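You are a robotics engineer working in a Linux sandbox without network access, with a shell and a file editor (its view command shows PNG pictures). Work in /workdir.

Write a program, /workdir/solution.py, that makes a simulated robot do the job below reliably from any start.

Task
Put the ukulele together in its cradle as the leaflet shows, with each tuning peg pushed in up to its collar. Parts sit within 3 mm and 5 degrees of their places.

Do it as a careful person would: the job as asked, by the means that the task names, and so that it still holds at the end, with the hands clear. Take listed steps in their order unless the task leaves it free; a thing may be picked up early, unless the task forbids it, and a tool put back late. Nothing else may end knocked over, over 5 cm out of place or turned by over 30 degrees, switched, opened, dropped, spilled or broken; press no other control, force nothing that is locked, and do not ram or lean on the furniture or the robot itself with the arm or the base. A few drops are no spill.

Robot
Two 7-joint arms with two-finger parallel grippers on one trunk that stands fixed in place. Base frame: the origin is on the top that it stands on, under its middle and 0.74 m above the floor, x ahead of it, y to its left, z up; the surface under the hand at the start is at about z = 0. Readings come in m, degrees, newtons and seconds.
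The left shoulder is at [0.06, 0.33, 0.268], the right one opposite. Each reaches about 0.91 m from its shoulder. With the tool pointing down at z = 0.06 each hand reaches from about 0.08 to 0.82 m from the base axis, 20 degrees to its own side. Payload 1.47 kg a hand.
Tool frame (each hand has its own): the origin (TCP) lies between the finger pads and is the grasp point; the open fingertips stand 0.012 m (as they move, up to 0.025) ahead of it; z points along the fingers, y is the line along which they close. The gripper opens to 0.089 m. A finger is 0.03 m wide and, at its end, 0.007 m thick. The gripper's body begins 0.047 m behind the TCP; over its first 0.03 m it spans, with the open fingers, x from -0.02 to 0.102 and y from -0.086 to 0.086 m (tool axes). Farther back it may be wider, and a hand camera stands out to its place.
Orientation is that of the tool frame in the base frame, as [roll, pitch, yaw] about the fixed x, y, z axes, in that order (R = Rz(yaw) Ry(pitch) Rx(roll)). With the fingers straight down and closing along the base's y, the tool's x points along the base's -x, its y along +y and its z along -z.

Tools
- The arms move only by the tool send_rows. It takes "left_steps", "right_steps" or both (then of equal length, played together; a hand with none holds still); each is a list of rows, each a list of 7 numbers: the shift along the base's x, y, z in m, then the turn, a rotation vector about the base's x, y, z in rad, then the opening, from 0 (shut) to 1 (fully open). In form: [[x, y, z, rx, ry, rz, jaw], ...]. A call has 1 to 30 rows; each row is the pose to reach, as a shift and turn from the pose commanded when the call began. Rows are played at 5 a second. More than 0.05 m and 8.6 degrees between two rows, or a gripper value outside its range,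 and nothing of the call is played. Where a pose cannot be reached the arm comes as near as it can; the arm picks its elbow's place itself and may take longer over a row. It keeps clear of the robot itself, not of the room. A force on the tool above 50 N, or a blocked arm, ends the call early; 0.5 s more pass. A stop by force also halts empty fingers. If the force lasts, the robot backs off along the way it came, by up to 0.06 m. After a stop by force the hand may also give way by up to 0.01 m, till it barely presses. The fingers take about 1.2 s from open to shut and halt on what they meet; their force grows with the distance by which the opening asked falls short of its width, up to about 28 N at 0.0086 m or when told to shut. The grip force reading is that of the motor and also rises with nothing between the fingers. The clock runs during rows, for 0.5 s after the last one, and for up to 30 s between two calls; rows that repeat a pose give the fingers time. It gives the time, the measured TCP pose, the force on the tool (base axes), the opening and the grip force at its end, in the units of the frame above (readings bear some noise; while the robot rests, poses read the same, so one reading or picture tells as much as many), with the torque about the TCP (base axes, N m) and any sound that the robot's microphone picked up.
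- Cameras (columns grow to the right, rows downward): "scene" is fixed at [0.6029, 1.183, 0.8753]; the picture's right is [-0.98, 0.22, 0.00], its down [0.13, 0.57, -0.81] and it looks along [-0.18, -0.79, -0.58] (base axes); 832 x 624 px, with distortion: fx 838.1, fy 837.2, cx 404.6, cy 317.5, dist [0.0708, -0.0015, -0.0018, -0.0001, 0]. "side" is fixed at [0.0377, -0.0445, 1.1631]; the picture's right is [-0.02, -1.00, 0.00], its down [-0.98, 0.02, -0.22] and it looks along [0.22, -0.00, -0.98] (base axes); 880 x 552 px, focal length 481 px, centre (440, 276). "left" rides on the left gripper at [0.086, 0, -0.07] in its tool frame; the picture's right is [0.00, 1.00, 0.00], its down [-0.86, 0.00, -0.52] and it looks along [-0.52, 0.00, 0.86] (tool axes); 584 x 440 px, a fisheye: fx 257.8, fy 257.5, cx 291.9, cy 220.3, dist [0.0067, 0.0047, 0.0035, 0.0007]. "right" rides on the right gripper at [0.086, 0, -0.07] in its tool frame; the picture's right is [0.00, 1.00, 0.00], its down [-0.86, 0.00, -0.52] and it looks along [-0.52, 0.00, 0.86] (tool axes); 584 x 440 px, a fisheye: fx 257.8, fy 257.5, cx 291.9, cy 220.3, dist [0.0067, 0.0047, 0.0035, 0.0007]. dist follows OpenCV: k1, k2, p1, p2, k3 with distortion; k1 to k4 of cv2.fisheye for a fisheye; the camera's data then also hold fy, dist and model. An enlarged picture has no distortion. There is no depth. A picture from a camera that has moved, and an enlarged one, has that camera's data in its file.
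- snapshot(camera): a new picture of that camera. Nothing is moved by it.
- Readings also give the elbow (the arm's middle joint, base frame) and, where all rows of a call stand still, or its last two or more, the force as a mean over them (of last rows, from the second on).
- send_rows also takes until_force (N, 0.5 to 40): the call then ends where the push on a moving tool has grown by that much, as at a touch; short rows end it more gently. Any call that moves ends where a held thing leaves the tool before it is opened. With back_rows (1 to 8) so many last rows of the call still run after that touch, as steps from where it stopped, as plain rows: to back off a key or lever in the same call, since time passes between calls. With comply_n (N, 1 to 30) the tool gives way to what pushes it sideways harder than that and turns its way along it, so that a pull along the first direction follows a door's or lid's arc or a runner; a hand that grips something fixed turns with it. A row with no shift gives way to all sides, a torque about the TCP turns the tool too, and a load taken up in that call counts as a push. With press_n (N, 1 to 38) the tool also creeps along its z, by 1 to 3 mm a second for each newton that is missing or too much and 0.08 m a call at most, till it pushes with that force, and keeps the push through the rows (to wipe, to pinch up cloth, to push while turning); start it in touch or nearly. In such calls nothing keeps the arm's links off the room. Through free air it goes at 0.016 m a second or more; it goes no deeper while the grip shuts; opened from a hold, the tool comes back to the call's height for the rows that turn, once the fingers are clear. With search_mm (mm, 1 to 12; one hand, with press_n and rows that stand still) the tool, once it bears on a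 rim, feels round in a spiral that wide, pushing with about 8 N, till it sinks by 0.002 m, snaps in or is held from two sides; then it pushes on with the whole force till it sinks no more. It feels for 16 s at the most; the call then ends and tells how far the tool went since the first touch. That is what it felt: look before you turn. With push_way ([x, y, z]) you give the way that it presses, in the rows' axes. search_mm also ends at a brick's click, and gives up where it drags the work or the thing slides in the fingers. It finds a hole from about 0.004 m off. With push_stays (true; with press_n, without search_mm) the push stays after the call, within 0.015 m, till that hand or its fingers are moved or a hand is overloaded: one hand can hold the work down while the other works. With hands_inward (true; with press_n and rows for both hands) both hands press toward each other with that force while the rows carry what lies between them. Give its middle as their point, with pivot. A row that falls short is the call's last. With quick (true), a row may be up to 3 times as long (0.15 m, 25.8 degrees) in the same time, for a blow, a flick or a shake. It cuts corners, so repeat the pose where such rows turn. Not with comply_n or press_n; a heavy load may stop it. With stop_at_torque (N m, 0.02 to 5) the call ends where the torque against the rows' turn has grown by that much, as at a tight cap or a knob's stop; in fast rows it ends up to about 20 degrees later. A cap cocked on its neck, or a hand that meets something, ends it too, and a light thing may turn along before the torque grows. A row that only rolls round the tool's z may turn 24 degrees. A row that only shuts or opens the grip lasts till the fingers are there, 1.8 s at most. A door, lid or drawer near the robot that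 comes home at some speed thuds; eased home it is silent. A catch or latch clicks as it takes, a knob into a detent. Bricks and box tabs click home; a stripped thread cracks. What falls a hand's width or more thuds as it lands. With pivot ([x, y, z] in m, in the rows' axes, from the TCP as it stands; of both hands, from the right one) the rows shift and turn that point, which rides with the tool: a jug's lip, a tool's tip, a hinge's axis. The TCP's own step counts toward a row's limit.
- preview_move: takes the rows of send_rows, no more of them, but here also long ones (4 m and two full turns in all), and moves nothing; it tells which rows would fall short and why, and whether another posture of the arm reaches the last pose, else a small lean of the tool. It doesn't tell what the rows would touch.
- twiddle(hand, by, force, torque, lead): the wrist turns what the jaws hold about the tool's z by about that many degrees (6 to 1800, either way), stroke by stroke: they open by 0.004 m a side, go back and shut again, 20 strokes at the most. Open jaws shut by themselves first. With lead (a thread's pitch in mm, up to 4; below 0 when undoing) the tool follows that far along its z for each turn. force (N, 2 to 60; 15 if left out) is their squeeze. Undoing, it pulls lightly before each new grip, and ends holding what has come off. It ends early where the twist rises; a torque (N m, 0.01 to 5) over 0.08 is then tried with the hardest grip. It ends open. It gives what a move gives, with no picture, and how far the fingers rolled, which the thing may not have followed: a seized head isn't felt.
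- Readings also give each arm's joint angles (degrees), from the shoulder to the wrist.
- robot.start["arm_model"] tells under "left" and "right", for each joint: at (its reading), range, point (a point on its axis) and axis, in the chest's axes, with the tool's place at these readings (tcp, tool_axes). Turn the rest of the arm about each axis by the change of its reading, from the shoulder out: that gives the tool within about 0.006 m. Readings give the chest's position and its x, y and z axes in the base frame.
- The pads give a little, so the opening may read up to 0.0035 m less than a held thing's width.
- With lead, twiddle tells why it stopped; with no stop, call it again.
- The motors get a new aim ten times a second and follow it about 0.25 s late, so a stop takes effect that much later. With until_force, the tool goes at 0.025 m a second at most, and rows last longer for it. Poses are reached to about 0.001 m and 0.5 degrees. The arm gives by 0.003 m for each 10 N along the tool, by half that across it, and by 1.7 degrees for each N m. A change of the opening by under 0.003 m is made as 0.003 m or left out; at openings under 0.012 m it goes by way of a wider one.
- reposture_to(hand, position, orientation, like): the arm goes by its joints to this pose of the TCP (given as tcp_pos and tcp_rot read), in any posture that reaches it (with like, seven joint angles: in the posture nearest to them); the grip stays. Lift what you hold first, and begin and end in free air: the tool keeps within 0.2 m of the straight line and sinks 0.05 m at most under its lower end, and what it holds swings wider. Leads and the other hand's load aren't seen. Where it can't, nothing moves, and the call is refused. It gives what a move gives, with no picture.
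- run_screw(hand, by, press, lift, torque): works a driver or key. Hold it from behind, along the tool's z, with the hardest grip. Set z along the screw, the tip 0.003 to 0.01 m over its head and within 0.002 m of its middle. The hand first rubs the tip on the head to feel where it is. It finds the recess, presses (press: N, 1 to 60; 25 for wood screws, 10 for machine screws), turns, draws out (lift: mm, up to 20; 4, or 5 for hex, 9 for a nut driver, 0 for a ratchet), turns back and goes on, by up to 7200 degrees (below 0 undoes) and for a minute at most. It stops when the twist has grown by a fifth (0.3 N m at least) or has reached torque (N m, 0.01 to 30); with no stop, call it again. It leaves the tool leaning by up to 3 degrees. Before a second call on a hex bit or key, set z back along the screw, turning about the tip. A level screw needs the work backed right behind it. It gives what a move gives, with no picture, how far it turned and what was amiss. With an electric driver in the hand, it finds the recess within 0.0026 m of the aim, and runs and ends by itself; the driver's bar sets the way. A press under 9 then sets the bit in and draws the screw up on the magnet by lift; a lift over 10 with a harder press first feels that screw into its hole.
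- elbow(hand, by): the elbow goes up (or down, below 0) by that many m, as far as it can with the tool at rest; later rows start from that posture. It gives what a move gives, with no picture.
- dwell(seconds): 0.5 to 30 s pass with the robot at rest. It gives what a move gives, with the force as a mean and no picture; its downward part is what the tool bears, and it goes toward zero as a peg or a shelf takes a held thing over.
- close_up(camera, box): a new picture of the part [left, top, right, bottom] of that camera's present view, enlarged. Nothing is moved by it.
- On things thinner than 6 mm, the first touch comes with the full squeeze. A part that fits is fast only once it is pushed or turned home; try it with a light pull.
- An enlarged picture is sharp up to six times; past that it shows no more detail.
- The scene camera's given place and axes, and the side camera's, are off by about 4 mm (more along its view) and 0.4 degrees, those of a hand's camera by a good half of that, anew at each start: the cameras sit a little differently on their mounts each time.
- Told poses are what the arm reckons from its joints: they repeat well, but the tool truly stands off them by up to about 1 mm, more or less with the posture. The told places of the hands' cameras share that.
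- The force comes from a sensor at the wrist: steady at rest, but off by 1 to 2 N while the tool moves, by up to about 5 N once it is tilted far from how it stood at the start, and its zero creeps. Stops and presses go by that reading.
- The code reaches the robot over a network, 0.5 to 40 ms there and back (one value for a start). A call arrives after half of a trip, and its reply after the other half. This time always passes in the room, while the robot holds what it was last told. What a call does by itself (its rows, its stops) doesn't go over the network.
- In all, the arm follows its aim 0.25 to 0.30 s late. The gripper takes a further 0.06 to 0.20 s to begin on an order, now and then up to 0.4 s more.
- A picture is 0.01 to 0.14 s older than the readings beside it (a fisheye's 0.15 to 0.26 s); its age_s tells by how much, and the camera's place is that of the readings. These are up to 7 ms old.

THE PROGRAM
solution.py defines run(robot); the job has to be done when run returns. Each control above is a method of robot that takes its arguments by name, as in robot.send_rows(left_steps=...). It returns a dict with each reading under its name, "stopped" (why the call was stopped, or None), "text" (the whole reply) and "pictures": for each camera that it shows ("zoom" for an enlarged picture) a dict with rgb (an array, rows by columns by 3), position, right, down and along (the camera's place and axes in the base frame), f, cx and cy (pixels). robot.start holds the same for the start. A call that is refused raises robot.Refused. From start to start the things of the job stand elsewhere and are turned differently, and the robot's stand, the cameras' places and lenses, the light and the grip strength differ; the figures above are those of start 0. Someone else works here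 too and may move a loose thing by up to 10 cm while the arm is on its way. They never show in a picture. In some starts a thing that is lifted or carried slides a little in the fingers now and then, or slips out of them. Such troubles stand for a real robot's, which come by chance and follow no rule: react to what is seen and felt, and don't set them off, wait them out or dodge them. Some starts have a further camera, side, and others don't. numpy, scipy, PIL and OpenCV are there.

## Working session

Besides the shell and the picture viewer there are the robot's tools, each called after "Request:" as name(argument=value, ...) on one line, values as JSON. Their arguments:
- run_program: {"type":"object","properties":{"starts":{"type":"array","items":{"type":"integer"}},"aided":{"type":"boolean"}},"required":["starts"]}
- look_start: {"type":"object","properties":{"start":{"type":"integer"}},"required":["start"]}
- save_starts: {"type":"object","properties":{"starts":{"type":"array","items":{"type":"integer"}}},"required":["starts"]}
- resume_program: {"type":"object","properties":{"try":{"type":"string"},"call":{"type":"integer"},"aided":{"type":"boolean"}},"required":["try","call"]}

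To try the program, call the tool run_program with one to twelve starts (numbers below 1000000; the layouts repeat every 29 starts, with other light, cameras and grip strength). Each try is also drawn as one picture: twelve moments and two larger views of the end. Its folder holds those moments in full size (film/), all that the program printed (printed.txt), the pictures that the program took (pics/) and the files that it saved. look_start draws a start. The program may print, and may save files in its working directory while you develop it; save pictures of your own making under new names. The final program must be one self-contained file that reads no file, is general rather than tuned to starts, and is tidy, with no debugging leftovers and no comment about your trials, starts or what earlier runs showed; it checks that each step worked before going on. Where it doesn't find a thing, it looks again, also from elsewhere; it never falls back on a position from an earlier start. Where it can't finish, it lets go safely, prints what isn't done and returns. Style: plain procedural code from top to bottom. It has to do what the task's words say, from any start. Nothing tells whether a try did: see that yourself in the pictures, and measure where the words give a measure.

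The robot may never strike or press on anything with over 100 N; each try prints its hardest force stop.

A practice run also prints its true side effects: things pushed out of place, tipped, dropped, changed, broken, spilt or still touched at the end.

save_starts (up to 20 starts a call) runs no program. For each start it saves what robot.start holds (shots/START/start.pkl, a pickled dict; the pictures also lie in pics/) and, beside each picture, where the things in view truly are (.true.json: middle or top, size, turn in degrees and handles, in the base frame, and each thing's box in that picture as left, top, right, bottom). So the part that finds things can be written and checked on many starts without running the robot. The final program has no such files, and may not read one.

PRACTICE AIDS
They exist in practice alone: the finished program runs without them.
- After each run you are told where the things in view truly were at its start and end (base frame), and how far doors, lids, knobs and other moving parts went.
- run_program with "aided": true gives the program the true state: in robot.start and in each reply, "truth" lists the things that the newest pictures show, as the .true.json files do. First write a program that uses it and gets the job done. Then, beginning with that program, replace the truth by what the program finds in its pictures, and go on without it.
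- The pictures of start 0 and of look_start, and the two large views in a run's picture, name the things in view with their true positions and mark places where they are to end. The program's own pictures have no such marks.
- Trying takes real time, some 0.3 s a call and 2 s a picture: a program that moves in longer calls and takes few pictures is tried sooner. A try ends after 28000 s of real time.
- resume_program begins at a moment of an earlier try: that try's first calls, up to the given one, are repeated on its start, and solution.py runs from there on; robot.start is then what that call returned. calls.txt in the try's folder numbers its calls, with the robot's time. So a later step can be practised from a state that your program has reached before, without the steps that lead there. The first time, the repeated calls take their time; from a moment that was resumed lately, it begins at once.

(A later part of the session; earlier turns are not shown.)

```bash
cd /workdir/src; cat a_base.py b_shape.py e_arm.py f_room.py g_move.py j_pick.py
```

```text
"""Assemble the ukulele kit in its cradle, in the order of the leaflet.

Parts are found in hand-camera pictures and located by fitting their edges.
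Each one is gripped, measured again in the fingers together with its seat,
fed in under force control and checked afterwards.
Poses are 4x4 matrices in metres; the shapes of the parts are given in mm.
"""
import contextlib
import functools
import itertools
from types import SimpleNamespace as Record

import cv2
import numpy as np
from numpy.linalg import inv
from scipy.interpolate import CubicSpline
from scipy.linalg import block_diag
from scipy.optimize import least_squares
from scipy.sparse.csgraph import shortest_path
from scipy.spatial import ConvexHull, KDTree
from scipy.spatial.distance import cdist
from scipy.spatial.transform import Rotation

MM = 0.001
DEG = np.pi / 180
UP = np.array([0.0, 0.0, 1.0])
HANDS = ("left", "right")
PLANES = {"x": (1, 2), "y": (2, 0), "z": (0, 1)}


# ---------------------------------------------------------------- poses

def shift(x=0.0, y=0.0, z=0.0):
    pose = np.eye(4)
    pose[:3, 3] = x, y, z
    return pose


def shift_mm(x=0.0, y=0.0, z=0.0):
    return shift(x * MM, y * MM, z * MM)


def turn(axis, degrees):
    pose = np.eye(4)
    i, j = PLANES[axis]
    pose[i, i] = pose[j, j] = np.cos(degrees * DEG)
    pose[j, i] = np.sin(degrees * DEG)
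    pose[i, j] = -pose[j, i]
    return pose


def apply(pose, points):
    return np.asarray(points, float) @ pose[:3, :3].T + pose[:3, 3]


def norm(vectors):
    return np.linalg.norm(vectors, axis=-1)


def unit(vectors):
    return np.asarray(vectors, float) / (norm(vectors)[..., None] + 1e-12)


def nudged(pose, step):
    """The pose after a shift and a turn about its own origin, in base axes."""
    new = pose.copy()
    new[:3, :3] = Rotation.from_rotvec(step[3:]).as_matrix() @ pose[:3, :3]
    new[:3, 3] += step[:3]
    return new


def step_between(start, end):
    """The shift and rotation vector that nudge start to end."""
    spin = Rotation.from_matrix(end[:3, :3] @ start[:3, :3].T).as_rotvec()
    return np.concatenate([end[:3, 3] - start[:3, 3], spin])


def gap(start, end):
    """Distance in mm and angle in degrees between two poses."""
    step = step_between(start, end)
    return norm(step[:3]) / MM, norm(step[3:]) / DEG


def by_cost(options):
    """Options, each with its cost in front, from the cheapest to the dearest."""
    return sorted(options, key=lambda option: option[0])


def cheapest(options):
    return by_cost(options)[0]


def altered(record, **changes):
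    return Record(**{**vars(record), **changes})


def beyond(values, band):
    """By how much the values lie outside a band round zero."""
    return values - np.clip(values, -band, band)


def spread(mm, degrees):
    """Standard deviations of a pose; each argument is one number or three."""
    return np.concatenate([np.ones(3) * mm * MM, np.ones(3) * degrees * DEG])


# ---------------------------------------------------------------- shapes

def solid(points, drawn=True):
    """A convex piece: its edges (ends and face normals), its face planes and points on its skin."""
    points = np.array(points, float) * MM
    hull = ConvexHull(points)
    edges, skin = [], [points]
    for face, neighbours in enumerate(hull.neighbors):
        triangle = points[hull.simplices[face]]
        count = int(np.ptp(triangle, axis=0).max() / (2 * MM)) + 1
        i, j = np.triu_indices(count + 1)
        skin.append(np.c_[i, j - i, count - j] @ triangle / count)
        for corner, other in enumerate(neighbours):
            first, second = hull.equations[[face, other], :3]
            if drawn and other > face and first @ second < 0.9995:
                edges.append([*np.delete(triangle, corner, axis=0), first, second, 0])
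    return Record(edges=edges, solids=[np.unique(hull.equations.round(7), axis=0)], skin=skin)


def line(points, normal=UP, closed=True, light=0):
    """Edges in a face, as of a marking or a hole; light is 1 if their left side is the lighter, -1 if the right."""
    points = np.array(points, float) * MM
    pairs = list(zip(points, np.roll(points, -1, axis=0)))[:None if closed else -1]
    return Record(edges=[[a, b, normal, normal, light] for a, b in pairs], solids=[], skin=[points])


def corners(xs, ys, zs):
    return list(itertools.product(xs, ys, zs))


def block(xs, ys, zs, drawn=True):
    return solid(corners(xs, ys, zs), drawn)


def both(half, middle=0.0):
    return middle - half, middle + half


def at_height(points, z):
    return [(x, y, z) for x, y in points]


def rectangle(xs, ys, z):
    return at_height([(xs[0], ys[0]), (xs[1], ys[0]), (xs[1], ys[1]), (xs[0], ys[1])], z)


def circle(radius, centre, axis=2, sides=24):
    angles = np.arange(sides) * 2 * np.pi / sides
    flat = np.c_[radius * np.cos(angles), radius * np.sin(angles), np.zeros(sides)]
    return list(np.roll(flat, axis + 1, axis=1) + centre)


def turned(profile, centre=(0, 0, 0), axis=2, sides=20, drawn=True):
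    """A convex piece as from a lathe; the profile lists (radius, place along the axis)."""
    rims = [circle(radius, centre + along * np.eye(3)[axis], axis, sides) for radius, along in profile]
    return solid(np.vstack(rims), drawn)


def thinned(points, spacing):
    return points[np.unique(np.round(points / spacing).astype(int), axis=0, return_index=True)[1]]


def model_of(pieces, spacing=1.0):
    """Join pieces into a model: points along all edges, the solids that hide them, and a skin of points."""
    samples = []
    for a, b, first, second, light in (edge for piece in pieces for edge in piece.edges):
        count = max(1, int(norm(b - a) / (spacing * MM)))
        traits = [unit(b - a), first, second, light * np.cross(first, unit(b - a))]
        samples += [[a + share * (b - a), *traits] for share in (np.arange(count) + 0.5) / count]
    point, way, first, second, lighter = np.array(samples, float).reshape(-1, 5, 3).transpose(1, 0, 2)
    bend = np.sum(first * second, axis=1)
    skin = np.vstack([points for piece in pieces for points in piece.skin])
    box = np.c_[np.vstack([np.eye(3), -np.eye(3)]), np.r_[-skin.max(axis=0), skin.min(axis=0)]]
    rarity = np.sum(np.abs(way @ way[::3].T) > 0.9, axis=1, initial=1) ** -0.6
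    return Record(point=point, way=way, weight=rarity * len(rarity) / (rarity.sum() + 1e-9), first=first, second=second, lighter=lighter,
                  smooth=(bend > 0.8) & (bend < 0.9999), box=box, hull=skin[ConvexHull(skin).vertices],
                  solids=[planes for piece in pieces for planes in piece.solids],
                  skin=np.vstack([thinned(skin, 2.5 * MM), thinned(point, 1.5 * MM)]))


# ---------------------------------------------------------------- the arms

UPPER_ARM = np.array([0.0525, 0.0, 0.293])
FOREARM = np.array([-0.0775, 0.0, 0.3425])
WRIST_TO_TOOL = np.array([-0.076, 0.0, 0.247])
# How far the joints stay from both ends of their ranges; upper arm and hand are kept from leaning far back.
JOINT_MARGINS = np.array([(12, -12), (66, -4), (12, -12), (4, -10), (15, -15), (55, -4), (8, -8)])
FULL_OPENING = 89.0
POINTING_DOWN = np.diag([-1.0, 1.0, -1.0, 1.0])


def spins(axis, angles):
    """Rotation matrices about one axis, for many angles in rad."""
    matrices, (i, j) = np.tile(np.eye(3), (len(angles), 1, 1)), PLANES[axis]
    matrices[:, i, i] = matrices[:, j, j] = np.cos(angles)
    matrices[:, j, i] = np.sin(angles)
    matrices[:, i, j] = -matrices[:, j, i]
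    return matrices


def wrapped(angles):
    return (angles + np.pi) % (2 * np.pi) - np.pi


def link_frames(arm, joints):
    """The axes and the origins of shoulder, forearm, wrist, hand and tool."""
    q = (np.atleast_2d(joints) * arm.signs * DEG).T
    shoulder = spins("z", q[0]) @ spins("y", q[1])
    upper = shoulder @ spins("z", q[2])
    fore = upper @ spins("y", q[3])
    rolled = fore @ spins("z", q[4])
    hand = rolled @ spins("y", q[5])
    elbow = arm.shoulder + upper @ UPPER_ARM
    wrist = elbow + fore @ FOREARM
    return ((shoulder, fore, rolled, hand, hand @ spins("z", q[6] + np.pi)),
            (arm.shoulder[None], elbow, wrist, wrist, wrist + hand @ WRIST_TO_TOOL))


def tool_for(arm, joints):
    axes, places = link_frames(arm, joints)
    return np.r_[np.c_[axes[-1][0], places[-1][0]], [[0, 0, 0, 1]]]


def postures(arm, pose, spacing):
    """Sets of joint angles, in degrees, that put the tool at the pose."""
    q7 = np.arange(-172, 173, spacing) * DEG
    hand = pose[:3, :3] @ spins("z", -q7 - np.pi)
    reach = (pose[:3, 3] - arm.shoulder) @ hand - WRIST_TO_TOOL
    cosine = (norm(reach) ** 2 - UPPER_ARM @ UPPER_ARM - FOREARM @ FOREARM) / (2 * norm(UPPER_ARM) * norm(FOREARM))
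    q4 = np.arccos(np.clip(cosine, -1, 1)) + np.arccos(unit(UPPER_ARM) @ unit(FOREARM))
    span = spins("y", -q4) @ UPPER_ARM + FOREARM
    sine = -reach[:, 1] / span[:, 0]
    keep = np.flatnonzero((np.abs(cosine) < 0.96) & (np.abs(sine) < 1))
    if not len(keep):
        return np.zeros((0, 7))
    q5 = np.concatenate([np.arcsin(sine[keep]), np.pi - np.arcsin(sine[keep])])
    q4, q7, hand, reach, span = (value[np.tile(keep, 2)] for value in (q4, q7, hand, reach, span))
    q6 = np.arctan2(span[:, 0] * np.cos(q5), span[:, 2]) - np.arctan2(reach[:, 0], reach[:, 2])
    upper = hand @ spins("y", -q6) @ spins("z", -q5) @ spins("y", -q4)
    q1 = np.arctan2(upper[:, 1, 2], upper[:, 0, 2])
    q2 = np.arccos(np.clip(upper[:, 2, 2], -1, 1))
    q3 = np.arctan2(upper[:, 2, 1], -upper[:, 2, 0])
    joints = np.vstack([np.c_[q1, q2, q3, q4, q5, q6, q7], np.c_[q1 + np.pi, -q2, q3 + np.pi, q4, q5, q6, q7]])
    joints = wrapped(joints * arm.signs) / DEG
    return joints[np.all((joints > arm.limits[:, 0]) & (joints < arm.limits[:, 1]), axis=1)]


# ---------------------------------------------------------------- keeping clear

SAFE_HEIGHT = 0.105
# Balls (x, y, z, radius) that cover shoulder, forearm, wrist and hand of the right arm; the left is its mirror image.
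LINK_BALLS = [np.array(balls) * MM for balls in (
    [(0, 0, 0, 60), (0, 80, 0, 62), (0, 65, 90, 58), (0, 0, 130, 55), (0, 0, 210, 60)],
    [(0, 0, 0, 58), (0, -80, 0, 55), (-78, -70, 70, 55), (-78, 0, 80, 52), (-78, 0, 140, 50), (-78, 0, 200, 48)],
    [(0, -50, -85, 42), (0, -60, 0, 48), (0, 0, 0, 50)],
    [(-76, 0, -23, 50), (-76, 0, 37, 48), (-76, 0, 87, 48), (-76, 0, 127, 50)])]


def fingertip(opening):
    """How far the fingertips stand ahead of the TCP, in mm; the fingers swing on links."""
    return np.sqrt(55 ** 2 - (opening / 2 - 9.035) ** 2) - 30.04


@functools.lru_cache(maxsize=None)
def gripper_model(width, spare=0.0, margin=0.0):
    """The gripper in its tool frame, with the room its fingers sweep as they open from width by spare mm a side."""
    tip = max(fingertip(width), fingertip(width + 2 * spare)) + margin
    root, inner, outer = fingertip(width + 2 * spare) - 38, width / 2 - margin, width / 2 + spare + margin
    pieces = [solid(corners(both(15 + margin), (side * inner, side * (outer + 7)), (root, tip))
                    + corners(both(9 + margin), [side * (outer + 13)], (root, tip - 19)), False) for side in both(1)]
    pieces += [solid(corners(both(19), (side * inner, side * (outer + 17)), [root])
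                     + corners(both(19), [side * (outer + 42)], (root - 23, -77))
                     + corners(both(19), [0], (-62, -77)), False) for side in both(1)]
    pieces += [solid(corners(both(20), both(47), [-47]) + corners(both(38), both(50), (-110, -150)), False),
               block((0, 104), both(16), (-125, -53), False), block((-55, 0), both(16), (-110, -72), False)]
    return model_of(pieces)


def stand_model(arms):
    """What is fixed of the robot: the camera pole with its foot and clamp, and the pedestals of the arms."""
    pieces = [turned([(53, 0), (53, 45), (40, 85)], drawn=False), block((-80, 72), both(28), (85, 122), False),
              solid(circle(18, (0, 0, 120)) + circle(18, (-180, 0, 760)), False)]
    return model_of(pieces + [turned([(80, -5), (80, 270)], arm.shoulder * [1, 1, 0] / MM, drawn=False) for arm in arms])


def distance_to(model, points):
    """How far points in a model's frame lie outside its solids (a little less than the true distance)."""
    listed = points.reshape(-1, 3).T
    distances = [(planes[:, :3] @ listed + planes[:, 3:]).max(axis=0) for planes in model.solids]
    return np.min(distances, axis=0).reshape(points.shape[:-1])


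def outside_box(kind, pose, points):
    planes = kind.model.box @ inv(pose)
    return (planes[:, :3] @ points.reshape(-1, 3).T + planes[:, 3:]).max(axis=0).reshape(points.shape[:-1])


def hand_balls(arm, opened=False):
    """Balls (centre and radius, in the tool frame) that cover the gripper and its load."""
    half = (FULL_OPENING if opened else arm.opening) / 2
    balls = [(85, 0, -75, 25), (50, 0, -100, 25), (-35, 0, -90, 25), (0, 0, -75, 45)]
    balls += [ball for side in both(1) for ball in ((0, side * (half + 16), -52, 30), (0, side * (half + 4), 0, 22))]
    balls = np.array(balls) * MM
    if arm.load:
        points = apply(arm.hold, thinned(arm.load.kind.model.skin, 20 * MM))
        balls = np.vstack([balls, np.c_[points, np.full(len(points), 12 * MM)]])
    return balls


def all_balls(arm, joints, hand):
    """Centres, for each set of joints, and radii of the balls that cover the arm's links, then of the hand's."""
    groups = zip([*LINK_BALLS, hand], *link_frames(arm, joints))
    centres = [balls[:, :3] * [1, arm.signs[0], 1] @ turning.transpose(0, 2, 1) + place[:, None] for balls, turning, place in groups]
    return np.concatenate(centres, axis=1), np.vstack([*LINK_BALLS, hand])[:, 3]


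def other_arm(cell, arm):
    return cell.arms[arm is cell.arms[0]]


def room_in_walls(cell, centres, radii, aloft):
    """How far balls are from the walls, the leaflet and the things on the table."""
    gaps = [centres[..., 2] - (0.065 if aloft else 0.025), cell.far[0] - centres[..., 0], centres[..., 1] - cell.near[1]]
    gaps += [distance_to(thing.kind.model, apply(inv(thing.pose), centres)) for thing in named(cell, "leaflet")]
    gaps += [outside_box(thing.kind, thing.pose, centres) - 0.01 for thing in named(cell, "body") + named(cell, "neck")]
    return (np.min(gaps, axis=0) - radii).min(axis=1)


def room(cell, arm, joints, beside, aloft=False):
    """The clearance of the arm for each set of joints: from the robot itself, and from the room.

    beside lists postures of the other arm. Fingers and load count only where they have to stay aloft.
    """
    other, links = other_arm(cell, arm), slice(None if aloft else sum(map(len, LINK_BALLS)))
    centres, radii = all_balls(arm, joints, hand_balls(arm)[:None if aloft else 4])
    theirs, their_radii = all_balls(other, beside, hand_balls(other, opened=beside is other.parked))
    apart = cdist(theirs.reshape(-1, 3), centres.reshape(-1, 3)) - np.tile(their_radii, len(theirs))[:, None]
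    robot = np.minimum(apart.min(axis=0).reshape(len(centres), -1) - 0.02, distance_to(cell.stand, centres))
< truncated lines 345-588 >
...rthless.
SURE, FAINT = 0.55, 0.32


def refit(guesses, views, screens):
    """The guesses as the views show them; the search is widened if the last of them fits poorly."""
    fits = [fit(guesses, views, screens, 2.5)]
    for width in 1, 3:
        rough = [rough_fit(each, views, screens, 20) for each in guesses[:-1]]
        rough.append(rough_fit(altered(guesses[-1], doubt=width * guesses[-1].doubt), views, screens, 20))
        fits.append(fit(rough, views, screens, 2.5))
        best = max(fits, key=lambda fitted: sum(each.score for each in fitted))
        if best[-1].score > SURE:
            break
    return best


def best_fit(guesses, views, screens):
    return max((fit([guess], views, screens, 2.5)[0] for guess in guesses), key=lambda each: each.score)


def guess_in_hand(arm):
    """The load may have slid between the fingers, or turned about the line of their pinch."""
    pinch = arm.tool @ shift_mm(z=fingertip(arm.opening) - 4)
    return guess_of(arm.load.kind.model, arm.load.pose, spread((3, 0.7, 2), (1.5, 6, 1)), pinch)


def lying_flat(kind, pose):
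    """The nearest pose in which a thing lies flat on the table."""
    upmost = pose[:3, np.argmax(np.abs(pose[2, :3]))]
    spin = unit(np.cross(upmost * np.sign(upmost[2]), UP)) * np.arccos(min(1, abs(upmost[2])))
    level = nudged(pose @ shift(*kind.middle), np.r_[0, 0, 0, spin]) @ shift(*-kind.middle)
    return shift(z=-lowest(kind, level)) @ level


def lowest(kind, pose):
    return apply(pose, kind.hull)[:, 2].min()


def rolled(kind, pose, angle):
    return pose @ shift(*kind.middle) @ turn("x", angle) @ shift(*-kind.middle)


def resting_pose(kind, pose, views, screens):
    """A loose thing's pose as a scored guess; unless the pictures speak against it, it stands upright on the table."""
    levers = np.array([np.delete(np.ptp(kind.hull, axis=0), axis).max() / 2 for axis in range(3)])
    doubt, options = spread(3, np.maximum(2.5, 3 * MM / levers / DEG)), []
    starts = [rolled(kind, pose, roll) for roll in range(0, 360, kind.topple or 360)]

    def misgiving(seen):
        marked = edge_score(kind.markings, seen.pose, views, screens) or FAINT
        return np.clip(FAINT - marked, *both(0.15)) - seen.score - 0.05 * seen.pose[2, 2]

    for start in sorted(starts, key=lambda start: -start[2, 2]):
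        seen, = refit([guess_of(kind.model, start, doubt, start @ shift(*kind.middle))], views, screens)
        sunk = max(0, -lowest(kind, seen.pose))
        options.append((misgiving(seen) + 50 * sunk, altered(seen, pose=shift(z=sunk) @ seen.pose)))
        if min(lowest(kind, pose), lowest(kind, seen.pose)) < 0.005 and kind is not KINDS["peg"]:
            flat = guess_of(kind.model, lying_flat(kind, start), spread((3, 3, 0.3), (0.05, 0.05, 4)))
            seen, = refit([flat], views, screens)
            options.append((misgiving(seen) - 0.08, seen))
        cost, best = cheapest(options)
        if cost < -0.8 and best.pose[2, 2] > 0.9:
            break
    dbg("resting", np.array([each.score for _, each in options]))
    return best


def locate(cell, thing, views):
    """Measure a loose thing, which has to be about where it was seen."""
    seen = resting_pose(thing.kind, thing.pose, views, screens_for(cell, thing))
    dbg("locate", thing.name, seen.score, pstr(seen.pose), "moved", gap(thing.pose, seen.pose))
    dbg_show("locate", views, thing.kind.model, seen.pose, screens_for(cell, thing))
    if seen.score < max(FAINT, SURE - 0.12 * misses_at(cell, thing.name, centre_of(thing))):
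        miss(cell, thing, f"the {thing.name} is not where it was seen")
    thing.pose = seen.pose


def hover_over(tool):
    return shift(z=0.025) @ tool @ shift(z=-0.03)


def step_aside(cell, arm, pose, posture):
    """Take the tool to where it looks down on a pose from the side that has more room."""
    options = [(1, raised(arm, pose))]
    for x, y in (0, 0.07), (0, -0.07), (-0.07, 0), (0.05, 0), (0, 0):
        aside = raised(arm, pose @ shift(x, y, -0.03))
        cost, joints = best_posture(cell, arm, aside, posture)
        if cost < np.inf and bend_between(posture, joints) < 70:
            options.append((-min(room_aloft(cell, arm, joints)[0], 0.02), aside))
    travel(cell, arm, cheapest(options)[1], posture)


def inspect(cell, thing, plan):
    """Measure a lying thing from two places on the way to its grip."""
    arm, near = plan.arm, hover_over(plan.tool)
    park(cell, other_arm(cell, arm))
    set_jaw(cell, arm, plan.jaw)
    step_aside(cell, arm, near, plan.joints)
    views = [picture(cell, arm, apply(thing.pose, thing.kind.hull))]
    move(cell, arm, raised(arm, near))
    move(cell, arm, near)
    locate(cell, thing, views + [picture(cell, arm, apply(thing.pose, thing.kind.hull))])


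def backed_off(tool, distance):
    """The tool drawn back; unless it lies level, as nearly upward as its fingers can pass what is between them."""
    way = unit(UP - tool[:3, 1] * tool[2, 1]) if tool[2, 2] < -0.4 else -tool[:3, 2]
    return shift(*distance * way) @ tool


def way_out(neck_pose, thing):
    """The shortest level shift that brings a thing out from under the neck."""
    skin, roof = apply(thing.pose, thinned(thing.kind.model.skin, 5 * MM)), apply(neck_pose, KINDS["neck"].model.skin)
    roof = thinned(roof[roof[:, 2] > skin[:, 2].max() + 0.01, :2], 4 * MM)
    shifts = [distance * MM * turn("z", heading)[:3, 0] for distance in range(0, 90, 10) for heading in range(0, 360, 45)]
    return next((each for each in shifts if cdist((skin + each)[:, :2], roof).min(initial=1) > 6 * MM), shifts[0])


def close_on(cell, thing, plan):
    """Bring the open fingers round the thing and shut them; the opening has to show that they hold it."""
    arm, width, above = plan.arm, plan.grip.width, backed_off(plan.tool, 0.022)
    set_jaw(cell, arm, plan.jaw)
    move(cell, arm, above)
    glide(cell, arm, plan.tool, 2.5, until_force=6)
    if gap(arm.tool, plan.tool)[0] > 2:
        cell.balked.append((arm, plan.tool, (12, 10)))
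        glide(cell, arm, above)
        raise RuntimeError(f"the fingers met something beside the {thing.name}")
    set_jaw(cell, arm, 0)
    send(cell, arm, np.zeros((3, 6)))
    dbg("grasped", arm.opening, width, arm.force)
    if not max(1, width - 4.5) < arm.opening < width + 2:
        set_jaw(cell, arm, plan.jaw)
        move(cell, arm, above)
        raise RuntimeError(f"the fingers missed the {thing.name}")
    slide = step_between(inv(plan.grip.tool), inv(arm.tool) @ thing.pose @ plan.twin)
    arm.load, arm.hold = thing, shift(slide[0], 0, slide[2]) @ inv(plan.grip.tool)
    arm.least_opening = max(arm.opening - 6, arm.opening / 2)
    thing.taken_from.append(thing.pose)
    arm.goal, arm.put_back = plan.goal, Record(pose=thing.pose @ plan.twin, tool=plan.tool, joints=plan.joints)


def sight_load(cell, arm, lookers):
    """Measure how the arm's load sits in its fingers; gives its edge score."""
    views = [picture(cell, each, apply(arm.load.pose, arm.load.kind.hull)) for each in lookers]
    held, = refit([guess_in_hand(arm)], views, ())
    dbg("held", held.score, step_between(arm.hold, inv(arm.tool) @ held.pose) / spread(1, 1))
    dbg_show("held", views, held.model, held.pose, [])
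    if held.score > FAINT:
        arm.load.pose, arm.hold = held.pose, inv(arm.tool) @ held.pose
    return held.score


def grasp(cell, thing, plan):
    """Take the thing from the table or the other hand and lift it a little; a picture has to show it held as planned."""
    arm, giver, neck = plan.arm, other_arm(cell, plan.arm), cell.parts[-1].host
    close_on(cell, thing, plan)
    if giver.load:
        arm.put_back = plan.goal
        release(cell, giver)
        move(cell, giver, giver.tool @ shift(z=-0.08))
        park(cell, giver)
    if neck.fitted and way_out(neck.pose, thing).any():
        move(cell, arm, shift(*way_out(neck.pose, thing) + 0.003 * UP) @ arm.tool, 3)
    move(cell, arm, shift(z=0.03) @ arm.tool, 6)
    planned, score = arm.hold, sight_load(cell, arm, [arm])
    if plan.goal.seated and (score < FAINT or gap(planned, arm.hold)[1] > 10):
        cell.balked.append((arm, plan.tool, (12, 10)))
        raise RuntimeError(f"the {thing.name} does not sit in the fingers as it should")


def release(cell, arm):
    """Open the fingers a little and draw them up."""
    arm.load = None
    set_jaw(cell, arm, max(arm.opening + 7, 13))
    move(cell, arm, backed_off(arm.tool, 0.02) @ shift(z=-0.02), 8)


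def set_down(cell, arm, place):
    """Stand the load at a place on the table, and let go; if it has tipped in the fingers, the table rights it."""
    tool = place.pose @ inv(arm.hold)
    tool = tool if max(gap(tool, place.tool)) < 6 else place.tool
    hanging = max(0, lowest(arm.load.kind, place.pose) - lowest(arm.load.kind, tool @ arm.hold))
    travel(cell, arm, shift(z=0.02 + hanging) @ tool, place.joints)
    glide(cell, arm, shift(z=-0.003) @ tool, 1, until_force=3 + 3 * (hanging > 0.002))
    release(cell, arm)


def choose_grip(cell, thing, seating, aside):
    """A grip that takes the thing to its seat, or to a free place if it is to go aside or is far better gripped there.

    A large thing may go back to where it lay first. A toppled one goes to the other hand, if need be by way of a free place.
    """
    make_way_for(cell, thing)
    plan, best, kind = None if aside else plan_grip(cell, thing, seating.onward), cheapest(seating.best)[0], thing.kind
    cost = plan.cost if plan else np.inf
    if cost > best + 4:
        places = free_places(cell, thing, seating.best)
        back = [(0, pose) for pose in thing.taken_from[:1] if kind.size > SMALL and max(gap(pose, thing.pose)) > 20]
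        detours = [(max(3.5, best - 1), to_places(cell, thing, back + places))]
        if kind.topple and thing.pose[2, 2] < 0.5:
            flat = [(0, lying_flat(kind, pose @ turn("x", roll))) for roll in range(kind.topple, 360, kind.topple) for _, pose in places]
            detours += [(6, to_other_hand(cell, thing)), (16, to_places(cell, thing, flat))]
        for handicap, onward in detours:
            detour = plan_grip(cell, thing, onward) if handicap < cost else None
            if detour and detour.cost + handicap < cost:
                plan, cost = detour, detour.cost + handicap
        plan = plan or plan_grip(cell, thing, detours[-1][1], (-24, -12, 12, 24))
    dbg("plan", thing.name, *([plan.arm.name, plan.goal.seated or ("toppled" if plan.grip.toppled else "detour"), plan.cost, plan.grip.cost, plan.grip.width, plan.jaw, pstr(plan.grip.tool), plan.joints.round()] if plan else []))
    return plan


def hand_over(cell, giver, seating):
    """Pass a toppled thing to the other hand, in a grip that can stand it upright."""
    thing = giver.load
    travel(cell, giver, giver.goal.pose @ inv(giver.hold), giver.goal.joints)
    plan = choose_grip(cell, thing, seating, aside=True)
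    if not plan:
        balk(cell, giver, giver.tool, f"cannot pass the {thing.name} on")
    travel(cell, plan.arm, plan.tool @ shift(z=-0.09), plan.joints)
    if sight_load(cell, giver, [plan.arm, giver]) < FAINT:
        raise RuntimeError(f"the {thing.name} cannot be made out in the fingers")
    plan.tool = thing.pose @ plan.twin @ plan.grip.tool
    grasp(cell, thing, plan)
    return plan


def open_way(cell, thing, obstacles):
    """The level shift that takes a thing over free ground to where it has most room."""
    skin, ways = apply(thing.pose, thing.kind.model.skin), []
    away, rise = KDTree(skin * [1, 1, 0]), obstacles[:, 2] - skin[:, 2].min()
    ground = centre_of(thing) * [1, 1, 0] + corners(*[np.arange(-0.24, 0.24, 0.004)] * 2, [0])
    ground = ground[np.abs(away.query(ground)[0] - 0.033) < 0.03]
    level, walled = (KDTree(obstacles[among] * [1, 1, 0]).query(ground)[0] < within
                     for among, within in ((np.abs(rise) < 0.003, 0.008), (np.abs(rise - 0.04) < 0.037, 0.004)))
    taken = walled + 0.5 * ~(level | shown_bare(cell.views[-3:], ground))
    for way in [0.04 * (levelled(thing.pose, 0) @ turn("z", heading))[:3, 0] for heading in range(0, 360, 15)]:
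        gaps = np.array([away.query(ground - share * way)[0] for share in np.linspace(0.2, 1, 5)])
        cost = taken[gaps.min(axis=0) < 0.002].sum() / 25 + 2 * taken[gaps[-1] < 0.018].mean()
        ways.append((cost + 2 * misses_at(cell, thing.name, centre_of(thing) + way), way))
    dbg("ways", np.array([cost for cost, _ in ways]))
    return cheapest(ways)[1]


def drag_clear(cell, thing):
    """Slide a thing that is hemmed in toward more room, under the shut fingertips."""
    skin, obstacles = apply(thing.pose, thing.kind.model.skin), obstacles_near(cell, thing, thing.pose)
    way, presses = open_way(cell, thing, obstacles), []
    for arm, spot, heading in itertools.product(cell.arms, thing.kind.patch[1::3], range(0, 360, 45)):
        top = skin[norm((skin - apply(thing.pose, spot))[:, :2]) < 0.02, 2].max()
        tool = levelled(thing.pose @ shift(*spot), top + fingertip(0) * MM) @ looking(0, 0, 0, heading)
        cost, joints = comfort(cell, arm, tool)
        cost += max(crowding(cell, obstacles, shift(*share * way) @ tool, 0, 0) for share in (0, 0.5, 1))
        presses.append((cost + 50 * norm(spot - thing.kind.middle) + 0.5 * (heading % 180 > 0), arm, tool, joints))
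    cost, arm, tool, joints = cheapest(presses)
    dbg("drag", thing.name, arm.name, cost, way / MM, pstr(tool))
    if cost == np.inf or skin[:, 2].min() > 0.02:
        miss(cell, thing, f"there is no grip on the {thing.name}")
    park(cell, other_arm(cell, arm))
    set_jaw(cell, arm, 0)
    travel(cell, arm, shift(z=0.015) @ tool, joints)
    glide(cell, arm, shift(z=-0.01) @ tool, 1, until_force=3)
    glide(cell, arm, shift_mm(z=-1) @ arm.aim)
    if glide(cell, arm, shift(*way) @ arm.aim, 1.5, until_force=10):
        cell.misses.append((thing.name, centre_of(thing) + way))
    dbg("dragged", arm.force, pstr(arm.tool))
    thing.pose, thing.strayed = shift(*(arm.tool - tool)[:2, 3]) @ thing.pose, True
    glide(cell, arm, shift(z=0.03) @ arm.tool, 5)
    find_again(cell, thing)


def pick_up(cell, thing, seating, aside=False):
    """Look closely at the thing, and take it as soon as the best grip is the one that the hand hovers over."""
    looked = None
    for look in range(8):
        plan = choose_grip(cell, thing, seating, aside)
        if not plan and look:
            drag_clear(cell, thing)
        elif not plan:
            locate(cell, thing, circle_over(cell, cell.arms, apply(thing.pose, thing.kind.hull)))
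        elif looked and plan.arm is looked.arm and max(np.divide(gap(plan.tool, looked.tool), (40, 20))) < 1:
            grasp(cell, thing, plan)
            return hand_over(cell, plan.arm, seating) if plan.goal.pose[2, 3] > ALOFT else plan
        else:
            inspect(cell, thing, plan)
        looked = plan
    miss(cell, thing, f"there is no grip on the {thing.name}")
```

```bash
cd /workdir/src; sed -n '/^def room(/,$p' f_room.py; cat g_move.py; head -5 j_pick.py
```

```text
def room(cell, arm, joints, beside, aloft=False):
    """The clearance of the arm for each set of joints: from the robot itself, and from the room.

    beside lists postures of the other arm. Fingers and load count only where they have to stay aloft.
    """
    other, links = other_arm(cell, arm), slice(None if aloft else sum(map(len, LINK_BALLS)))
    centres, radii = all_balls(arm, joints, hand_balls(arm)[:None if aloft else 4])
    theirs, their_radii = all_balls(other, beside, hand_balls(other, opened=beside is other.parked))
    apart = cdist(theirs.reshape(-1, 3), centres.reshape(-1, 3)) - np.tile(their_radii, len(theirs))[:, None]
    robot = np.minimum(apart.min(axis=0).reshape(len(centres), -1) - 0.02, distance_to(cell.stand, centres))
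    robot[:, :5] = 1
    robot[:, 11:] = np.minimum(robot[:, 11:], (norm(centres[:, 11:, None] - centres[:, None, :5]) - radii[:5]).min(axis=2))
    return np.array([(robot - radii).min(axis=1), room_in_walls(cell, centres[:, links], radii[links], aloft)])


def room_aloft(cell, arm, joints):
    return room(cell, arm, joints, other_arm(cell, arm).joints, True).min(axis=0)


def bend_between(first, second):
    """How different two postures are, in degrees; near the upright, only the sum of joints 1 and 3 counts."""
    change = np.asarray(second) - first
    return norm(np.stack([change[..., 0] + change[..., 2], norm(change * [0.3, 1, 0.3, 1, 1, 1, 1])], axis=-1))


def best_posture(cell, arm, pose, like=None, beside=None, spacing=4):
    """The joint angles that reach the pose most comfortably, as (cost, joints); the cost is infinite if none do."""
    joints = postures(arm, pose, spacing)
    if not len(joints):
        return np.inf, None
    other = other_arm(cell, arm)
    robot, walls = room(cell, arm, joints, beside if beside is not None else other.joints if other.load else other.parked)
    # With its forearm rolled over, the arm swings its elbow out by itself, so it needs room for that.
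    for rolled in joints[:, 4] > 125, joints[:, 4] < -125:
        walls[rolled] = walls[rolled].min(initial=1)
    clear = np.minimum(robot, walls)
    cost = np.abs(joints[:, [2, 4]]).sum(axis=1) / 120 + np.maximum(0, joints[:, 3] - 125) / 25
    cost += 3 * (np.abs(joints[:, 4]) > 100) + np.maximum(0, np.abs(joints[:, [2, 6]]) - [50, 145]).sum(axis=1) / 30
    cost += np.where(clear < 0.002, np.inf, np.maximum(0, 1.7 - clear / 0.025) ** 2)
    best = np.argmin(cost if like is None else cost + bend_between(like, joints) / 20)
    return cost[best], joints[best]


def way_cost(cell, arm, start, end):
    """What it costs to go straight from one set of joint angles to another; infinite if the way is not clear."""
    clear = room_aloft(cell, arm, np.linspace(start, end, 4 + int(np.abs(end - start).max() / 5)))
    if clear.min() < min(0.015, clear[0] - 0.003, clear[-1] - 0.003):
        return np.inf
    return 1 + np.abs(end - start).max() / 180 + 60 * max(0, min(0.04, clear[0], clear[-1]) - clear.min())


# ---------------------------------------------------------------- moving and looking

CAMERA_AXES = np.array([[0, 1, 0], [-0.856, 0, -0.517], [-0.517, 0, 0.856]])
CAMERA_PLACE = np.array([0.086, 0.0, -0.07])
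WIDE_BOX = [157, 0, 427, 270]
TUCKED = np.array([110, -9, -90, 55, 0, 90, 0.0])
# How far off and how high above the work a watching hand may stand, and how far it then leans.
WATCH_POSTS = [(0.1, 0.08, 25), (0.14, 0.08, 35), (0.12, 0.13, 20), (0.18, 0.12, 35), (0.12, 0.22, 5), (0.2, 0.22, 20)]


def take_readings(cell, reply):
    for arm in cell.arms:
        arm.tool = shift(*reply[arm.name + "_tcp_pos"])
        arm.tool[:3, :3] = Rotation.from_euler("xyz", reply[arm.name + "_tcp_rot"], degrees=True).as_matrix()
        arm.joints = np.array(reply[arm.name + "_joint angles"], float)
        arm.force = np.array(reply[arm.name + "_wrist_force"], float)
        arm.opening = reply[arm.name + "_opening"] / MM
        # The joints move in small steps, so the readings scatter about the pose that was commanded.
        scatter = np.clip(0.75 * step_between(arm.tool, arm.aim), *both(spread(0.5, 0.15)))
        arm.aim = nudged(arm.tool, scatter)
    for arm in cell.arms:
        if arm.load:
            arm.load.pose = arm.tool @ arm.hold
            if arm.opening < arm.least_opening:
                lost, arm.load = arm.load, None
                lost.strayed = True
                raise RuntimeError(f"the {lost.name} slipped out of the fingers")
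    return reply.get("stopped")


def send(cell, arm, steps, other_steps=None, **options):
    """Play steps, each a shift and turn from the commanded pose; tells why they were stopped, if they were."""
    for each, its_steps in (arm, steps), (other_arm(cell, arm), other_steps):
        if its_steps is not None:
            options[each.name + "_steps"] = [[*map(float, step), float(each.jaw / FULL_OPENING)] for step in its_steps]
            each.aim = nudged(each.aim, its_steps[-1])
    return take_readings(cell, cell.robot.send_rows(**options))


def glide(cell, arm, pose, pace=25.0, **options):
    """Move straight to a pose, by pace mm a row."""
    distance, angle = gap(arm.aim, pose)
    count = int(np.clip(np.ceil(max(distance / pace, angle / 6)), 1, 28))
    shares = np.minimum(np.arange(1, count + 3) / count, 1)
    return send(cell, arm, np.outer(shares, step_between(arm.aim, pose)), **options)


def balk(cell, arm, pose, message):
    """Give up the present attempt, and keep later plans away from this pose of the tool."""
    cell.balked.append((arm, shift(z=-0.04) @ pose, (100, 35)))
    raise RuntimeError(f"the {arm.name} arm {message}")


def balks_at(cell, arm, tool):
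    return sum(hand is arm and np.all(np.less(gap(tool, pose), extent)) for hand, pose, extent in cell.balked)


def move(cell, arm, pose, pace=25.0):
    stopped = glide(cell, arm, pose, pace)
    if stopped or max(gap(arm.tool, pose)) > 4:
        balk(cell, arm, pose, f"did not arrive: {stopped}")


def set_jaw(cell, arm, opening):
    arm.jaw = min(opening, FULL_OPENING)
    send(cell, arm, np.zeros((3, 6)))


def raised(arm, pose):
    """The pose lifted until hand and load pass over all that lies on the table."""
    balls = hand_balls(arm)
    return shift(z=max(0, SAFE_HEIGHT - np.min(apply(pose, balls[:, :3])[:, 2] - balls[:, 3]))) @ pose


def looking(x, y, z, heading, lean=0):
    """The tool pointing down at a place, with its camera looking toward the heading."""
    return shift(x, y, z) @ turn("z", heading) @ turn("y", -lean) @ POINTING_DOWN


def route(cell, arm, goal):
    """The sets of joint angles by way of which the arm reaches the goal in the clear."""
    if way_cost(cell, arm, arm.joints, goal) < 3:
        return [goal]
    for count in 2, 6, 12:
        stops, size = [arm.joints, goal, arm.resting], (30 * count, 7)
        for end in arm.joints, goal:
            around = np.clip(cell.chance.normal(end, 8 + count, size), *arm.limits.T)
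            stops += list(around[np.argsort(-room_aloft(cell, arm, around))[:count]])
        ends = np.where(cell.chance.random(size) < cell.chance.random((size[0], 1)), arm.joints, goal)
        between = ends + (arm.resting - ends) * np.clip(cell.chance.uniform(-0.5, 1.3, size), 0, 1)
        stops += list(between[room_aloft(cell, arm, between) > 0.03][:5 * count])
        costs = np.zeros((len(stops), len(stops)))
        for i, j in itertools.combinations(range(len(stops)), 2):
            costs[i, j] = way_cost(cell, arm, stops[i], stops[j])
        following = shortest_path(costs, directed=False, indices=1, return_predecessors=True)[1]
        way = [following[0]]
        while way[-1] > 1:
            way.append(following[way[-1]])
        if way[-1] == 1:
            return [stops[i] for i in way]
    balk(cell, arm, tool_for(arm, goal), "has no clear way")


def swing(cell, arm, goal, halvings=3):
    """Go straight to a set of joint angles, in legs that are short enough for reposture_to."""
    pose, places = tool_for(arm, goal), link_frames(arm, np.linspace(arm.joints, goal, 20))[1][-1]
    strays = norm(places - np.linspace(places[0], places[-1], 20)).max()
    if strays < 0.15 and places[[0, -1], 2].min() - places[:, 2].min() < 0.035:
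        angles = Rotation.from_matrix(pose[:3, :3]).as_euler("xyz", degrees=True)
        with contextlib.suppress(cell.robot.Refused):
            reply = cell.robot.reposture_to(hand=arm.name, position=places[-1].tolist(),
                                            orientation=angles.tolist(), like=goal.tolist())
            arm.aim = pose
            if take_readings(cell, reply) or bend_between(arm.joints, goal) > 40:
                raise RuntimeError(f"the {arm.name} arm did not keep to its way")
            return
    if not halvings:
        return move(cell, arm, pose)
    swing(cell, arm, (arm.joints + goal) / 2, halvings - 1)
    swing(cell, arm, goal, halvings - 1)


def fly(cell, arm, goal):
    """Go to a set of joint angles, over the top of everything on the table."""
    if gap(arm.tool, raised(arm, arm.tool))[0] > 3:
        glide(cell, arm, raised(arm, arm.tool))
    if gap(arm.tool, raised(arm, arm.tool))[0] > 50:
        balk(cell, arm, arm.tool, "cannot rise")
    for stop in route(cell, arm, goal):
        cell.last_flown = arm
        swing(cell, arm, stop)
    take_readings(cell, cell.robot.dwell(seconds=0.5))


def travel(cell, arm, pose, like=None):
    """Take the tool to a pose, coming from above."""
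    comfort, joints = best_posture(cell, arm, raised(arm, pose), like, other_arm(cell, arm).joints, 0.5)
    if comfort == np.inf:
        balk(cell, arm, pose, "cannot reach")
    if np.abs(joints - arm.joints).max() > 35 or norm((pose - arm.tool)[:2, 3]) > 0.04:
        fly(cell, arm, joints)
    move(cell, arm, pose)


def make_way_for(cell, thing):
    """Choose how the arms are parked: an arm turns its shoulder away from a thing that is close to its pedestal."""
    for arm in cell.arms:
        arm.parked = TUCKED if norm((centre_of(thing) - arm.shoulder)[:2]) < 0.19 else arm.resting


def park(cell, arm):
    """Raise an arm out of the other's way."""
    if np.abs(arm.joints - arm.parked).max() > 5:
        fly(cell, arm, arm.parked)
    if arm.jaw < FULL_OPENING and not arm.load:
        set_jaw(cell, arm, FULL_OPENING)


def watch(cell, arm, points, working):
    """Put a free hand where its camera sees the points across the other hand's line of sight; tells if it could.

    working is the posture toward which the other arm is going to move meanwhile.
    """
    worker, middle, options = other_arm(cell, arm), points.mean(axis=0), []
    screens = [(gripper_model(round(worker.opening), 0, 2), worker.tool), *screens_for(cell, worker.load)]
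    for heading, (distance, height, lean) in itertools.product(range(0, 360, 20), WATCH_POSTS):
        pose = shift(*middle) @ turn("z", heading) @ looking(-distance, 0, height, 0, lean)
        cost, joints = best_posture(cell, arm, pose, beside=[worker.joints, working])
        if cost < 4 and room(cell, arm, joints, [worker.joints, working], True).min() > 0.02:
            hidden = hidden_by(screens, apply(pose, CAMERA_PLACE), points).mean()
            aslant = abs(unit(pose[:2, 0]) @ worker.tool[:2, 0] + 0.3)
            options.append((cost / 3 + 5 * (hidden + distance + height) + aslant, joints))
    for _, joints in by_cost(options):
        if way_cost(cell, arm, arm.joints, joints) < 3:
            fly(cell, arm, joints)
            return True
    return False


def picture(cell, arm, points=None):
    """An undistorted view from a hand's camera: a wide one, or one enlarged to hold the points."""
    box = WIDE_BOX
    if points is not None:
        rays = unit((apply(inv(arm.tool), points) - CAMERA_PLACE) @ CAMERA_AXES.T)
        spots = [292, 220] + 258 * np.arccos(rays[:, 2:]) * unit(rays[:, :2])
        low, high = np.clip([spots.min(axis=0), spots.max(axis=0)], [110, 0], [474, 370])
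        half = np.clip(np.max(high - low) / 2 + 14, 45, 165)
        middle = np.clip((low + high) / 2, half, np.subtract([584, 440], half + 0.01))
        box = [*map(float, middle - half), *map(float, middle + half)]
    shot = cell.robot.close_up(camera=arm.name, box=box)["pictures"]["zoom"]
    told = shift(*shot["position"])
    told[:3, :3] = Rotation.from_matrix(np.c_[shot["right"], shot["down"], shot["along"]]).as_matrix()
    image = cv2.GaussianBlur(np.asarray(shot["rgb"], np.float32), (0, 0), 0.7)
    if points is None:
        arm.table = table_tint(image)
    return Record(arm=arm, told=told, pose=told @ arm.mount, f=shot["f"], centre=np.array([shot["cx"], shot["cy"]]) - 0.5,
                  image=image, table=arm.table, grain=4.0, open=np.ones(image.shape[:2], np.float32), fields={},
                  screens=[(gripper_model(round(each.opening), 0, 2), each.tool) for each in cell.arms])


# ---------------------------------------------------------------- picking up

# Edge scores: above the one a fit is trusted at once, below the other it is worthless.
SURE, FAINT = 0.55, 0.32
```

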